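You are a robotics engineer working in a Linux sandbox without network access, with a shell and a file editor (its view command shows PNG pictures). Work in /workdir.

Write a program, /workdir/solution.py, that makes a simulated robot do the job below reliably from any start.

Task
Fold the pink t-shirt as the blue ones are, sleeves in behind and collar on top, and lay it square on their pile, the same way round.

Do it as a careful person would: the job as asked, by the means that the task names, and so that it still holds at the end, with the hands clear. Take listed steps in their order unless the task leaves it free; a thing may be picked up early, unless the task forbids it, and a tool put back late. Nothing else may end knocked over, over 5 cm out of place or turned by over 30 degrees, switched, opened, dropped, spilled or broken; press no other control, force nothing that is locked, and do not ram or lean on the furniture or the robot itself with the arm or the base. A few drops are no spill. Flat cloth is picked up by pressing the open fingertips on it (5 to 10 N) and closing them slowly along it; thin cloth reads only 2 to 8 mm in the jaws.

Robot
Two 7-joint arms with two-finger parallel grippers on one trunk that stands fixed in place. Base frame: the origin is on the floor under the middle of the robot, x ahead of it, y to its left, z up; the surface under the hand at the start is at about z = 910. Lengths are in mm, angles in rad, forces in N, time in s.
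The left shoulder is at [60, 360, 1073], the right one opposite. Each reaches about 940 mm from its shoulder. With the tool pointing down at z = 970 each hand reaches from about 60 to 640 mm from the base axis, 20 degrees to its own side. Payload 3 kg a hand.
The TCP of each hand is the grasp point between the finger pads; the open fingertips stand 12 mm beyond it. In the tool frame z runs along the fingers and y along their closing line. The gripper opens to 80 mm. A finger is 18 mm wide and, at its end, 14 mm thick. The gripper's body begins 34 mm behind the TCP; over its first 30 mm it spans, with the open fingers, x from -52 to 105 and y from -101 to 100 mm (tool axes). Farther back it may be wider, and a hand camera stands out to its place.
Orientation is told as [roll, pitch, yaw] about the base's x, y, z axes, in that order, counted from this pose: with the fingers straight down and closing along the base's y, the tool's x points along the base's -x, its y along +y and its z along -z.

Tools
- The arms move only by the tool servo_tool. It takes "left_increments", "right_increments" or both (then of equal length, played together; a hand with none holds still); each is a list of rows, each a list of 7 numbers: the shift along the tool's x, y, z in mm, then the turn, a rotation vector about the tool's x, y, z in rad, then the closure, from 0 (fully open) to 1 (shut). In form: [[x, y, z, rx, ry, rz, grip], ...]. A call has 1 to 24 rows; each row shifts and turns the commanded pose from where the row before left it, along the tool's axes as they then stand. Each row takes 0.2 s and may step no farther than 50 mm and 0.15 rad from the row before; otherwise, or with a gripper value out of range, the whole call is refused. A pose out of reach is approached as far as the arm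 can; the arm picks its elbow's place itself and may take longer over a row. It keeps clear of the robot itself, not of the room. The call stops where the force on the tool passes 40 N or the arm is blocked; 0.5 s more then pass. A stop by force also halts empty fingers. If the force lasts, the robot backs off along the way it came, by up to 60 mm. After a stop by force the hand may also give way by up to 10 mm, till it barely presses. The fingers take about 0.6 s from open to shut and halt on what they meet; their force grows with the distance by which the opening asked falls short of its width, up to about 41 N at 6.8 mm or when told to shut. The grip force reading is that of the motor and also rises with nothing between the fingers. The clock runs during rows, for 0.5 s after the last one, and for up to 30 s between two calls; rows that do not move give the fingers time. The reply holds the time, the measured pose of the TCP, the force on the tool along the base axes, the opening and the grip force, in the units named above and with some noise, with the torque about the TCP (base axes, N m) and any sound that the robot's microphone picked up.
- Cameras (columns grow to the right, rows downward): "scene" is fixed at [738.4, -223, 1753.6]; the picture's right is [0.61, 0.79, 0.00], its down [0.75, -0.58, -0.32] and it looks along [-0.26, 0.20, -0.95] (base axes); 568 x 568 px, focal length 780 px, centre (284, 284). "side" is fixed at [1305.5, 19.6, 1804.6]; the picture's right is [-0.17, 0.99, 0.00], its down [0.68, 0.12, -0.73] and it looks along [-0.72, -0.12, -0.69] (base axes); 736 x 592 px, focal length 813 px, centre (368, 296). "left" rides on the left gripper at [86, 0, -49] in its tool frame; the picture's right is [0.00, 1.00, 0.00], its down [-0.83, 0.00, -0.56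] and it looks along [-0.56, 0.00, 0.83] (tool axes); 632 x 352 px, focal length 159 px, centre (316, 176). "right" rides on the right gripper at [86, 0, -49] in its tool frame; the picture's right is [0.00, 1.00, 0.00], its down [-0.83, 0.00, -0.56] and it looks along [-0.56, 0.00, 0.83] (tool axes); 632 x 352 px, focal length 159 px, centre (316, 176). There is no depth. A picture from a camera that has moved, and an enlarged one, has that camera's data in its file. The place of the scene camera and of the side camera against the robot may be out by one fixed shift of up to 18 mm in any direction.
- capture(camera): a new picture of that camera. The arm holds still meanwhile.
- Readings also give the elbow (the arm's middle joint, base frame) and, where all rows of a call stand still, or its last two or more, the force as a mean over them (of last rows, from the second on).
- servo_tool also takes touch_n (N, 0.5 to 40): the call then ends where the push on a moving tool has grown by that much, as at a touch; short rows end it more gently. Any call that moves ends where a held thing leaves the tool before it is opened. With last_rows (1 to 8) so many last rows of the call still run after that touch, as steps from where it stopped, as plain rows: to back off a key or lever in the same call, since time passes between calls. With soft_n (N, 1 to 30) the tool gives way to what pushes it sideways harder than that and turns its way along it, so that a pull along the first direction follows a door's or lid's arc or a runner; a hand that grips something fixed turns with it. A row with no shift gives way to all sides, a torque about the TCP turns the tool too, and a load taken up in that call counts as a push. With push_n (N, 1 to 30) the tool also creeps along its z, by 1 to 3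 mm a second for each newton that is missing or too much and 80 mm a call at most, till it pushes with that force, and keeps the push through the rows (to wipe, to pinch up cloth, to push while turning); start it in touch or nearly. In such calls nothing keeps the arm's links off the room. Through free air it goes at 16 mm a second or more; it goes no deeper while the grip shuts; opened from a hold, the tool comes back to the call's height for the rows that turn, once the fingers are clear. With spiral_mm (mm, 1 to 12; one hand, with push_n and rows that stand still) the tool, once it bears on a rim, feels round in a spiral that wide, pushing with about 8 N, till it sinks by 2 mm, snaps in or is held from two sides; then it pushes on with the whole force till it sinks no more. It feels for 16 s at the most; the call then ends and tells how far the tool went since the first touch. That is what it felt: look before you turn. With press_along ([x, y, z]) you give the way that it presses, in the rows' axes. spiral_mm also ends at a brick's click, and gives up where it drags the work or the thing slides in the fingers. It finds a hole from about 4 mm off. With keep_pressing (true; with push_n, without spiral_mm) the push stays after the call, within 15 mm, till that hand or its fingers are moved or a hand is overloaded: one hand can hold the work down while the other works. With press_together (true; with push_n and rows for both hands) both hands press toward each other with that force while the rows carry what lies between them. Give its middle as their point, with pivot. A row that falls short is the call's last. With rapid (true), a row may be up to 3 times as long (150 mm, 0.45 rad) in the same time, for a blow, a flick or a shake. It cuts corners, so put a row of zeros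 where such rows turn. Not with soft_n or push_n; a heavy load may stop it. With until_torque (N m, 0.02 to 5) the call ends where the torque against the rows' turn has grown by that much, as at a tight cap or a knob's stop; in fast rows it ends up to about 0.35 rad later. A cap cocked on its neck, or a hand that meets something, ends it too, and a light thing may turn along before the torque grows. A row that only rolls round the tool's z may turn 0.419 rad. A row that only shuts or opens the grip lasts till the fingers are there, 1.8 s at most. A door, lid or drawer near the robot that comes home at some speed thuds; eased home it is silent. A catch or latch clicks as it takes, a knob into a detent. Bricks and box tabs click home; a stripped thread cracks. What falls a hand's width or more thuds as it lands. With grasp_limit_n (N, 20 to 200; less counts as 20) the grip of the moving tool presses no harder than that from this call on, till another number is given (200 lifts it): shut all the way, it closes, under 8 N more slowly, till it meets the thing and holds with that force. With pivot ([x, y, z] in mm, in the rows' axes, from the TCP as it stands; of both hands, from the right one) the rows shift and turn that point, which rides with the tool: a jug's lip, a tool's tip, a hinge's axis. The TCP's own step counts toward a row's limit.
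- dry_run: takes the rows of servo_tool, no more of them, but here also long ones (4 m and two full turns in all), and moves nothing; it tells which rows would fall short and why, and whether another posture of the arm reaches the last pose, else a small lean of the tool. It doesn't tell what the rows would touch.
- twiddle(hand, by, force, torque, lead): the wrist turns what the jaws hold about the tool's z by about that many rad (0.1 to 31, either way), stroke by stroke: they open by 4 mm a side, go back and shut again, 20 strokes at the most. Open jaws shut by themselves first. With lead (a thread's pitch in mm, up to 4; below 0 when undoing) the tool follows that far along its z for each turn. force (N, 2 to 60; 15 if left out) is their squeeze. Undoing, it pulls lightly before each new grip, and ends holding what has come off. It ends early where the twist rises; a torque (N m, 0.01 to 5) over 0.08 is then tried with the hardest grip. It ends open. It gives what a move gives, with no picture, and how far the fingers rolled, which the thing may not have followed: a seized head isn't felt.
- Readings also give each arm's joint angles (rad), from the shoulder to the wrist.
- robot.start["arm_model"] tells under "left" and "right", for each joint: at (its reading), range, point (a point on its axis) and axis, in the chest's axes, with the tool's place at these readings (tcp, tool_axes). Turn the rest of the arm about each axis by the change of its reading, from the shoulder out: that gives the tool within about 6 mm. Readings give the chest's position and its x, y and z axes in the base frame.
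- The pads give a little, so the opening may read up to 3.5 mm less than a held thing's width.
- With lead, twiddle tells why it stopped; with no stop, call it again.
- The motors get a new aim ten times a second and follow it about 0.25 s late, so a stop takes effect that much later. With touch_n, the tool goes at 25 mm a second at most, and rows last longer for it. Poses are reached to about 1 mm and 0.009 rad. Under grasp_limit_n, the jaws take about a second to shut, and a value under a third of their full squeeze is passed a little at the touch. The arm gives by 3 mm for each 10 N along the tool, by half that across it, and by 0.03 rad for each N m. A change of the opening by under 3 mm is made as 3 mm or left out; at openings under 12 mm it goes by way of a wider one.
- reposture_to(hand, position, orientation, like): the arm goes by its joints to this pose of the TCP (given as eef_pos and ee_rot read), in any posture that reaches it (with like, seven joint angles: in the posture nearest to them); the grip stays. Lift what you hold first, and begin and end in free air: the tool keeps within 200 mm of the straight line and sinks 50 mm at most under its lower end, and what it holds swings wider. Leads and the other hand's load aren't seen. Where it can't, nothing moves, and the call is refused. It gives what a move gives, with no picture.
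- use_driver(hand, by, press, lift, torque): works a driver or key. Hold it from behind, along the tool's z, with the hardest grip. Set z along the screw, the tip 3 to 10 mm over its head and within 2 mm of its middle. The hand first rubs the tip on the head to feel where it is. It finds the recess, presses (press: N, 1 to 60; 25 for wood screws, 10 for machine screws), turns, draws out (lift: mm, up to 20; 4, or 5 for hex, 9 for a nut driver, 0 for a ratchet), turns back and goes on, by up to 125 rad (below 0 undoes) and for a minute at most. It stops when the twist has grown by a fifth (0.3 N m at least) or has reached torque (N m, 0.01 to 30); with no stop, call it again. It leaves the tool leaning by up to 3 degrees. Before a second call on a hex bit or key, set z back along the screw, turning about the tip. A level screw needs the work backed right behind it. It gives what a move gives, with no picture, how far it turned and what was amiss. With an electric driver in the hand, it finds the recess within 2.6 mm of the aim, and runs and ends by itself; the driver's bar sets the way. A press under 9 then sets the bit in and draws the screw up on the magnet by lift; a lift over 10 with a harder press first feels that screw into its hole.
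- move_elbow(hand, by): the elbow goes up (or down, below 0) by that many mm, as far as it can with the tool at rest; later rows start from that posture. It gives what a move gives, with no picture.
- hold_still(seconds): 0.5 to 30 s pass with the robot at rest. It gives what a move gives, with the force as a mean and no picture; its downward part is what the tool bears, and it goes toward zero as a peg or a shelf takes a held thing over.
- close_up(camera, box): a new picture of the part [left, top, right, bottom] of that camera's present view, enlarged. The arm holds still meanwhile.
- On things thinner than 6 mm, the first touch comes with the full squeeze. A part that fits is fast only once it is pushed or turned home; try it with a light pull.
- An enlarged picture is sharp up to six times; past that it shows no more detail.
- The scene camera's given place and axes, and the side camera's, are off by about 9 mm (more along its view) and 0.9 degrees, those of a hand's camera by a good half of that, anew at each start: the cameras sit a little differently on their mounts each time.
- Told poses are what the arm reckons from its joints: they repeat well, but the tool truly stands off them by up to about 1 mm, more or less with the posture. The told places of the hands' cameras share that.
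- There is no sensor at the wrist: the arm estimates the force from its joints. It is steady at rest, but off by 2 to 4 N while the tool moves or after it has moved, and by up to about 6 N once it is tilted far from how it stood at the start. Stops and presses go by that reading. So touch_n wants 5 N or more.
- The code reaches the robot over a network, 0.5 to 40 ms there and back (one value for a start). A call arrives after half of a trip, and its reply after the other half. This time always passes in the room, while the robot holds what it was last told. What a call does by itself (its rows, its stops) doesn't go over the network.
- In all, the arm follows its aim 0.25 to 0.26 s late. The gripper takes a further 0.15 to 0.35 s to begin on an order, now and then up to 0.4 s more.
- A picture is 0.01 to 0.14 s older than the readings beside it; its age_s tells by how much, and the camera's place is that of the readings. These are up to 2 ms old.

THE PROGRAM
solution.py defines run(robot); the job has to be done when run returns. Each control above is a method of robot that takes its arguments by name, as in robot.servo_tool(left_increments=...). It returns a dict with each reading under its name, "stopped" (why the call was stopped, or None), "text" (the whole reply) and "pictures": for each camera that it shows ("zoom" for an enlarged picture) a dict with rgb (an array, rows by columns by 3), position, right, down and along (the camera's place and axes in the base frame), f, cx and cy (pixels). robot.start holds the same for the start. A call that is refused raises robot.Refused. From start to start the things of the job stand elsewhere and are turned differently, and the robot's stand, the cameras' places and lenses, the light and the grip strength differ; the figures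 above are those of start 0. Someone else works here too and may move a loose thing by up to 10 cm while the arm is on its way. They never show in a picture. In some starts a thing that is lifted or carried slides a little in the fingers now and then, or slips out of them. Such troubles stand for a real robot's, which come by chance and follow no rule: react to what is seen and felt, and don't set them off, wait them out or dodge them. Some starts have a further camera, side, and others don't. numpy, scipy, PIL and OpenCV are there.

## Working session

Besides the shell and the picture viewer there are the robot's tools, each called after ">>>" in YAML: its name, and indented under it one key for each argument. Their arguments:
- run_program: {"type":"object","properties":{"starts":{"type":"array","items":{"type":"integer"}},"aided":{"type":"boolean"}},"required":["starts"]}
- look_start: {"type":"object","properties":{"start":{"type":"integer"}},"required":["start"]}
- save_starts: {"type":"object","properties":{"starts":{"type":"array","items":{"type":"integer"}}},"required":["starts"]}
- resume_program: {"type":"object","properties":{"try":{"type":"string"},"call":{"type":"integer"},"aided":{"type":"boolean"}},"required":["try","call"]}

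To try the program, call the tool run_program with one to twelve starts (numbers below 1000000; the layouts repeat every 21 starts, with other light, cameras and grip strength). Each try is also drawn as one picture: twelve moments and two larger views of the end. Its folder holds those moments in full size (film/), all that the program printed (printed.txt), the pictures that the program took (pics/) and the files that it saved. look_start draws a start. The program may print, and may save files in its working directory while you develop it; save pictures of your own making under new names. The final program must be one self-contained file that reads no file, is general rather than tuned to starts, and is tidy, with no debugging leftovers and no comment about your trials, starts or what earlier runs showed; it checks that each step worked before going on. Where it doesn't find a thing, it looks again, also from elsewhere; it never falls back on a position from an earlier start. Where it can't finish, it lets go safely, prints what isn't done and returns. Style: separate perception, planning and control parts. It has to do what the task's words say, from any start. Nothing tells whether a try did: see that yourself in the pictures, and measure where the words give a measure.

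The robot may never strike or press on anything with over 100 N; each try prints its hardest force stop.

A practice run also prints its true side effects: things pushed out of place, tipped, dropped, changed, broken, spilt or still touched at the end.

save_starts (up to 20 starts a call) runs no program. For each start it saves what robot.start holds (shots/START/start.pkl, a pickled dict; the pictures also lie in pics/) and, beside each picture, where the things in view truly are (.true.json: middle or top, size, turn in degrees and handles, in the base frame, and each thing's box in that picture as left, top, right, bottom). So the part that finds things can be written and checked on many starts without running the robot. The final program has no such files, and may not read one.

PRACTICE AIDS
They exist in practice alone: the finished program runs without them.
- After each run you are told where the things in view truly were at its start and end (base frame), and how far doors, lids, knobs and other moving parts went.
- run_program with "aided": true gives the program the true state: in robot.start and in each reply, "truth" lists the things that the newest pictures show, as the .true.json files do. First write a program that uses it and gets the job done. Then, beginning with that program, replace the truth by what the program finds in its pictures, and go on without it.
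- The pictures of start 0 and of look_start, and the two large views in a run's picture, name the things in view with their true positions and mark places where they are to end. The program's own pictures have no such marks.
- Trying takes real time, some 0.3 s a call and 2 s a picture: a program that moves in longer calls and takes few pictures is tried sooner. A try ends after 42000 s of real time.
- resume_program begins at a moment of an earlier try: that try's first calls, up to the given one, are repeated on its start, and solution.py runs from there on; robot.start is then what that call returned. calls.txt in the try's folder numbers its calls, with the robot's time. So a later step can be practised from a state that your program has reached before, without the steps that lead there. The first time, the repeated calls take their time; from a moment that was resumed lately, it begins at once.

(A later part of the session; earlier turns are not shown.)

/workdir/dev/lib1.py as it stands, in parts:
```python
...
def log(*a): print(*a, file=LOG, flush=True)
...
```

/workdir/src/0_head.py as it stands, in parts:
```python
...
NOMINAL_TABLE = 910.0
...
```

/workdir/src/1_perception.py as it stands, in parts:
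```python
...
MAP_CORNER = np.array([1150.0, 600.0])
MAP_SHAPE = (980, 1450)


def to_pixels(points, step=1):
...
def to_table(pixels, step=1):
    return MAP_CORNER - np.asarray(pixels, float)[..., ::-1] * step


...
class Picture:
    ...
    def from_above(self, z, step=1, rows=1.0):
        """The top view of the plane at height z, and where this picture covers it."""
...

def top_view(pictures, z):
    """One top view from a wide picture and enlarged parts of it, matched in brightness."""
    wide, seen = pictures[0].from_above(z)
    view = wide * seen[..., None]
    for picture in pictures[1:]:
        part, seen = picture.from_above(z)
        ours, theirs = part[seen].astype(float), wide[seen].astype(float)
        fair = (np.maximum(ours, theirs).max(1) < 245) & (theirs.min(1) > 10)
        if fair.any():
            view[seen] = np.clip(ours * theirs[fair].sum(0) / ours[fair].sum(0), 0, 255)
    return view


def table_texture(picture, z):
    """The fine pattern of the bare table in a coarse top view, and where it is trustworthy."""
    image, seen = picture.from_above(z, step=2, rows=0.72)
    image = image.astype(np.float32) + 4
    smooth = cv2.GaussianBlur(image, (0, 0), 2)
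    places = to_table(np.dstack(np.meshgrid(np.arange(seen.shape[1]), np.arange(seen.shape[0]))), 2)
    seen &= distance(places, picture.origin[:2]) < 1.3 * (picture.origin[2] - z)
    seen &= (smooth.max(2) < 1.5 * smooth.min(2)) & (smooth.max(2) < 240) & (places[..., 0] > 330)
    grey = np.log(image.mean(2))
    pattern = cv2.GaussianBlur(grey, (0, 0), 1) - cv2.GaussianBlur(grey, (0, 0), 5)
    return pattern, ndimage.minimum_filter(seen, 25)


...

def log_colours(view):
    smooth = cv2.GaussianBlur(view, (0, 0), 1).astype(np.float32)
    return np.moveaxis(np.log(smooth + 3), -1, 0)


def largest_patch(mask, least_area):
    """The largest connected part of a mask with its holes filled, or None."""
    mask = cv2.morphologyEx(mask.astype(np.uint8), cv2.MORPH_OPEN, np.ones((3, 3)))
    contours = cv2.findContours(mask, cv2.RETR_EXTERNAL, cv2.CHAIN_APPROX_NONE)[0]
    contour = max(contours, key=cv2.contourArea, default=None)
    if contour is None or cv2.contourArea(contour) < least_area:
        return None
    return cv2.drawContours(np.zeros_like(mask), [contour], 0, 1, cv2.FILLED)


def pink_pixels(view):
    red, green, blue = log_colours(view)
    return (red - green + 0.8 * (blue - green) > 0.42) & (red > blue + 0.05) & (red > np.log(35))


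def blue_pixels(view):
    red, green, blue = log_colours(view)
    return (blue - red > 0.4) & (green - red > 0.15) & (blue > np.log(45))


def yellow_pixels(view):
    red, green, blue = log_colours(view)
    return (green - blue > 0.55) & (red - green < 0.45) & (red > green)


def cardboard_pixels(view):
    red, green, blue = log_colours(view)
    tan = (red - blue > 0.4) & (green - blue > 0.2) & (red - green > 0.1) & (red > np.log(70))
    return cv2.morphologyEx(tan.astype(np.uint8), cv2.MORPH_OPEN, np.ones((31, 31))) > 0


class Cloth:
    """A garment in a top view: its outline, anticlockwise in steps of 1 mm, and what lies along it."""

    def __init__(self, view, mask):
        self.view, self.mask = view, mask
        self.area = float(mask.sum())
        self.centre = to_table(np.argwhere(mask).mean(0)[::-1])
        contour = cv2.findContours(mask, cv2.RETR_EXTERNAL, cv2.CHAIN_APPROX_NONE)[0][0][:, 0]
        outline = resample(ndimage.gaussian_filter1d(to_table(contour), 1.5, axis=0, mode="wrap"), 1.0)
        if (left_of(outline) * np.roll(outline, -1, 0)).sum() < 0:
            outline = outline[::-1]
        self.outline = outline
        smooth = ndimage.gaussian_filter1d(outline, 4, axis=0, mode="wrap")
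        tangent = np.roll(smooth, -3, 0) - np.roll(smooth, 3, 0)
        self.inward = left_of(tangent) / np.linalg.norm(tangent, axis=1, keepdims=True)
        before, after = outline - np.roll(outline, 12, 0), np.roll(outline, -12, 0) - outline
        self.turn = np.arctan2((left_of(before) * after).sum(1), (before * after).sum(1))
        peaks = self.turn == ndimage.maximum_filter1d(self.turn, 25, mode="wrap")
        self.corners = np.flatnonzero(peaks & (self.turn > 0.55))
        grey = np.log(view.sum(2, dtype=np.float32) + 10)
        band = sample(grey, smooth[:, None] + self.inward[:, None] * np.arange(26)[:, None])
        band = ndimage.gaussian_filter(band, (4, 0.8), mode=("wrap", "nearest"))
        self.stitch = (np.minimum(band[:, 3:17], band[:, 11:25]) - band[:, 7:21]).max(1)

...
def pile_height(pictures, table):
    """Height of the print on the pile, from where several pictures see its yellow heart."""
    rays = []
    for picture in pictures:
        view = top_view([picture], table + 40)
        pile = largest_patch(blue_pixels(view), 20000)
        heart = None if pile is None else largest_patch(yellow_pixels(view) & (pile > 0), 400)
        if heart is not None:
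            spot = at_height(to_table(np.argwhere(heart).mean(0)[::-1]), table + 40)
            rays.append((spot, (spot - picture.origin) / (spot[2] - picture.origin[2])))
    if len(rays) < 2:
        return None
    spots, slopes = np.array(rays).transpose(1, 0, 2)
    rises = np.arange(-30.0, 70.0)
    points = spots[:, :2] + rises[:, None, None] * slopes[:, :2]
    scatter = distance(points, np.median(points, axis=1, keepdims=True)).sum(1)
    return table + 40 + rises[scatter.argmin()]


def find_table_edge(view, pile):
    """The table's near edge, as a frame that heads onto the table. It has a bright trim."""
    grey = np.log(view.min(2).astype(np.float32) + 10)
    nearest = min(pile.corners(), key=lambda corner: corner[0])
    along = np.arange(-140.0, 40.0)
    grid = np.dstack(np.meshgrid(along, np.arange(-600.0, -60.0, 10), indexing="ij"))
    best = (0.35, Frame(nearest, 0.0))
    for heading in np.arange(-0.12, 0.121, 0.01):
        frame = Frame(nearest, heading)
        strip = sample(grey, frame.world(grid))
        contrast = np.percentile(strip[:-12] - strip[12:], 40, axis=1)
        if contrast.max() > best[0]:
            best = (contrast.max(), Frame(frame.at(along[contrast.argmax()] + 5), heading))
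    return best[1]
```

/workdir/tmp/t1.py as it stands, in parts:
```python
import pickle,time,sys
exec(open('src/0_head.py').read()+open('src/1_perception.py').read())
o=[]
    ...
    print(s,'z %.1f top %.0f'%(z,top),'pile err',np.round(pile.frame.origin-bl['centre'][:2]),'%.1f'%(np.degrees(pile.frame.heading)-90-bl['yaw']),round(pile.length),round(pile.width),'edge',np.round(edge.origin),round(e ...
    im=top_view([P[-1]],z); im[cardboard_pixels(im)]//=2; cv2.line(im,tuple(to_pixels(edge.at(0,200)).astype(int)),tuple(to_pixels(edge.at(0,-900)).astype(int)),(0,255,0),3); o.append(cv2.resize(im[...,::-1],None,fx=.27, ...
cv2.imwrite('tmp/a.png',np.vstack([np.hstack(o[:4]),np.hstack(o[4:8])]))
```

```bash
cd /workdir; python3 - <<'E'
s=open('src/1_perception.py').read()
a=s.index('def top_view('); b=s.index('def table_texture(')
s=s[:a]+'''def table_colour(picture):
    """The colour that the bare table has in a wide picture."""
    image, seen = picture.from_above(NOMINAL_TABLE, step=10)
    colours = image[seen] + 3.0
    places = to_table(np.argwhere(seen)[:, ::-1], 10)
    bare = (colours.max(1) < np.minimum(1.6 * colours.min(1), 200)) & (places[:, 0] > 400) & (places[:, 1] < 200)
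    logs = np.log(colours[bare] if bare.sum() > 50 else picture.rgb.reshape(-1, 3) + 3.0)
    level = logs.mean(1, keepdims=True)
    return np.exp(np.median(logs - level, 0) + np.median(level))


def top_view(pictures, z):
    """One top view from a wide picture and enlarged parts of it, with the table a neutral grey."""
    wide, seen = pictures[0].from_above(z)
    view = (wide * seen[..., None]).astype(np.float32)
    for picture in pictures[1:]:
        part, seen = picture.from_above(z)
        ours, theirs = part[seen].astype(float), wide[seen].astype(float)
        fair = (np.maximum(ours, theirs).max(1) < 245) & (theirs.min(1) > 10)
        if fair.any():
            view[seen] = ours * theirs[fair].sum(0) / ours[fair].sum(0)
    return view * (TABLE_GREY / table_colour(pictures[0])).astype(np.float32)


'''+s[b:]
s=s.replace("MAP_SHAPE = (980, 1450)\n","MAP_SHAPE = (980, 1450)\nTABLE_GREY = 80.0\n")
a=s.index('def log_colours('); b=s.index('def largest_patch(')
s=s[:a]+'''def hues(view):
    """Logarithms of red and of blue against green."""
    red, green, blue = np.moveaxis(np.log(cv2.GaussianBlur(view, (0, 0), 1) + 4), -1, 0)
    return red - green, blue - green


'''+s[b:]
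a=s.index('def pink_pixels('); b=s.index('class Cloth')
s=s[:a]+'''def pink_pixels(view):
    red, blue = hues(view)
    return (red + 0.8 * blue > 0.34) & (red > 0.22)


def blue_pixels(view):
    red, blue = hues(view)
    return (blue - red > 0.42) & (red < -0.15)


def yellow_pixels(view):
    red, blue = hues(view)
    return (blue < -0.5) & (red < 0.35) & (red > -0.05)


def cardboard_pixels(view):
    red, blue = hues(view)
    tan = ndimage.uniform_filter((red - blue > 0.2) & (blue < -0.1) & (blue > -0.4), 9, output=float) > 0.6
    return ndimage.maximum_filter(ndimage.minimum_filter(tan, 41), 41)


'''+s[b:]
s=s.replace("(pile > 0), 400)","(pile > 0), 250)").replace("np.log(view.sum(2, dtype=np.float32) + 10)","np.log(view.sum(2) + 10)").replace("view.min(2).astype(np.float32) + 10","view.min(2) + 10")
open('src/1_perception.py','w').write(s)
E
sed -i 's/im=top_view(\[P\[-1\]\],z); im\[cardboard_pixels(im)\]\/\/=2;/im=top_view([P[0]],z); cb=cardboard_pixels(im); im=np.clip(im,0,255).astype("u1"); im[cb,2]=255;/' tmp/t1.py; python3 tmp/t1.py
```

```text
0 z 908.7 top 943 pile err [0. 1.] -0.8 226 184 edge [333. 177.] 0.01 S1 dist [15, 72, 195] None None 3.3 1.3
2 z 909.7 top 944 pile err [1. 2.] -0.0 231 181 edge [282. 254.] 0.01 S1 dist [12, 75, 199] None None 3.2 1.3
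3 z 910.9 top 946 pile err [-1.  2.] 0.0 227 180 edge [330. 284.] 0.01 S1 dist [11, 73, 127] None None 3.1 1.2
6 z 909.8 top 945 pile err [0. 1.] -0.8 227 181 edge [336. 247.] -0.0 S1 dist [11, 71, 198] None None 3.0 1.2
8 z 910.9 top 946 pile err [0. 2.] -0.2 224 180 edge [336.  70.] -0.0 S1 dist [72, 16, 196] None None 3.1 1.2
10 z 909.0 top 944 pile err [1. 4.] 0.6 227 180 edge [286. 220.] -0.0 S1 dist [10, 74, 203] None None 3.2 1.2
11 z 909.2 top 940 pile err [2. 3.] 0.6 231 181 edge [283. 393.] 0.01 S1 dist [8, 72, 152] None None 3.3 1.2
13 z 909.9 top 945 pile err [-1.  2.] -0.4 225 184 edge [285. 181.] -0.0 S1 dist [14, 72, 198] None None 3.4 1.3
15 z 911.4 top 945 pile err [ 1. -1.] 0.4 228 180 edge [281. 283.] 0.01 S1 dist [13, 72, 196] None None 3.1 1.2
18 z 910.0 top 945 pile err [-2. -0.] -0.0 222 178 edge [381. 289.] -0.0 S1 dist [11, 72, 199] None None 3.1 1.4
```

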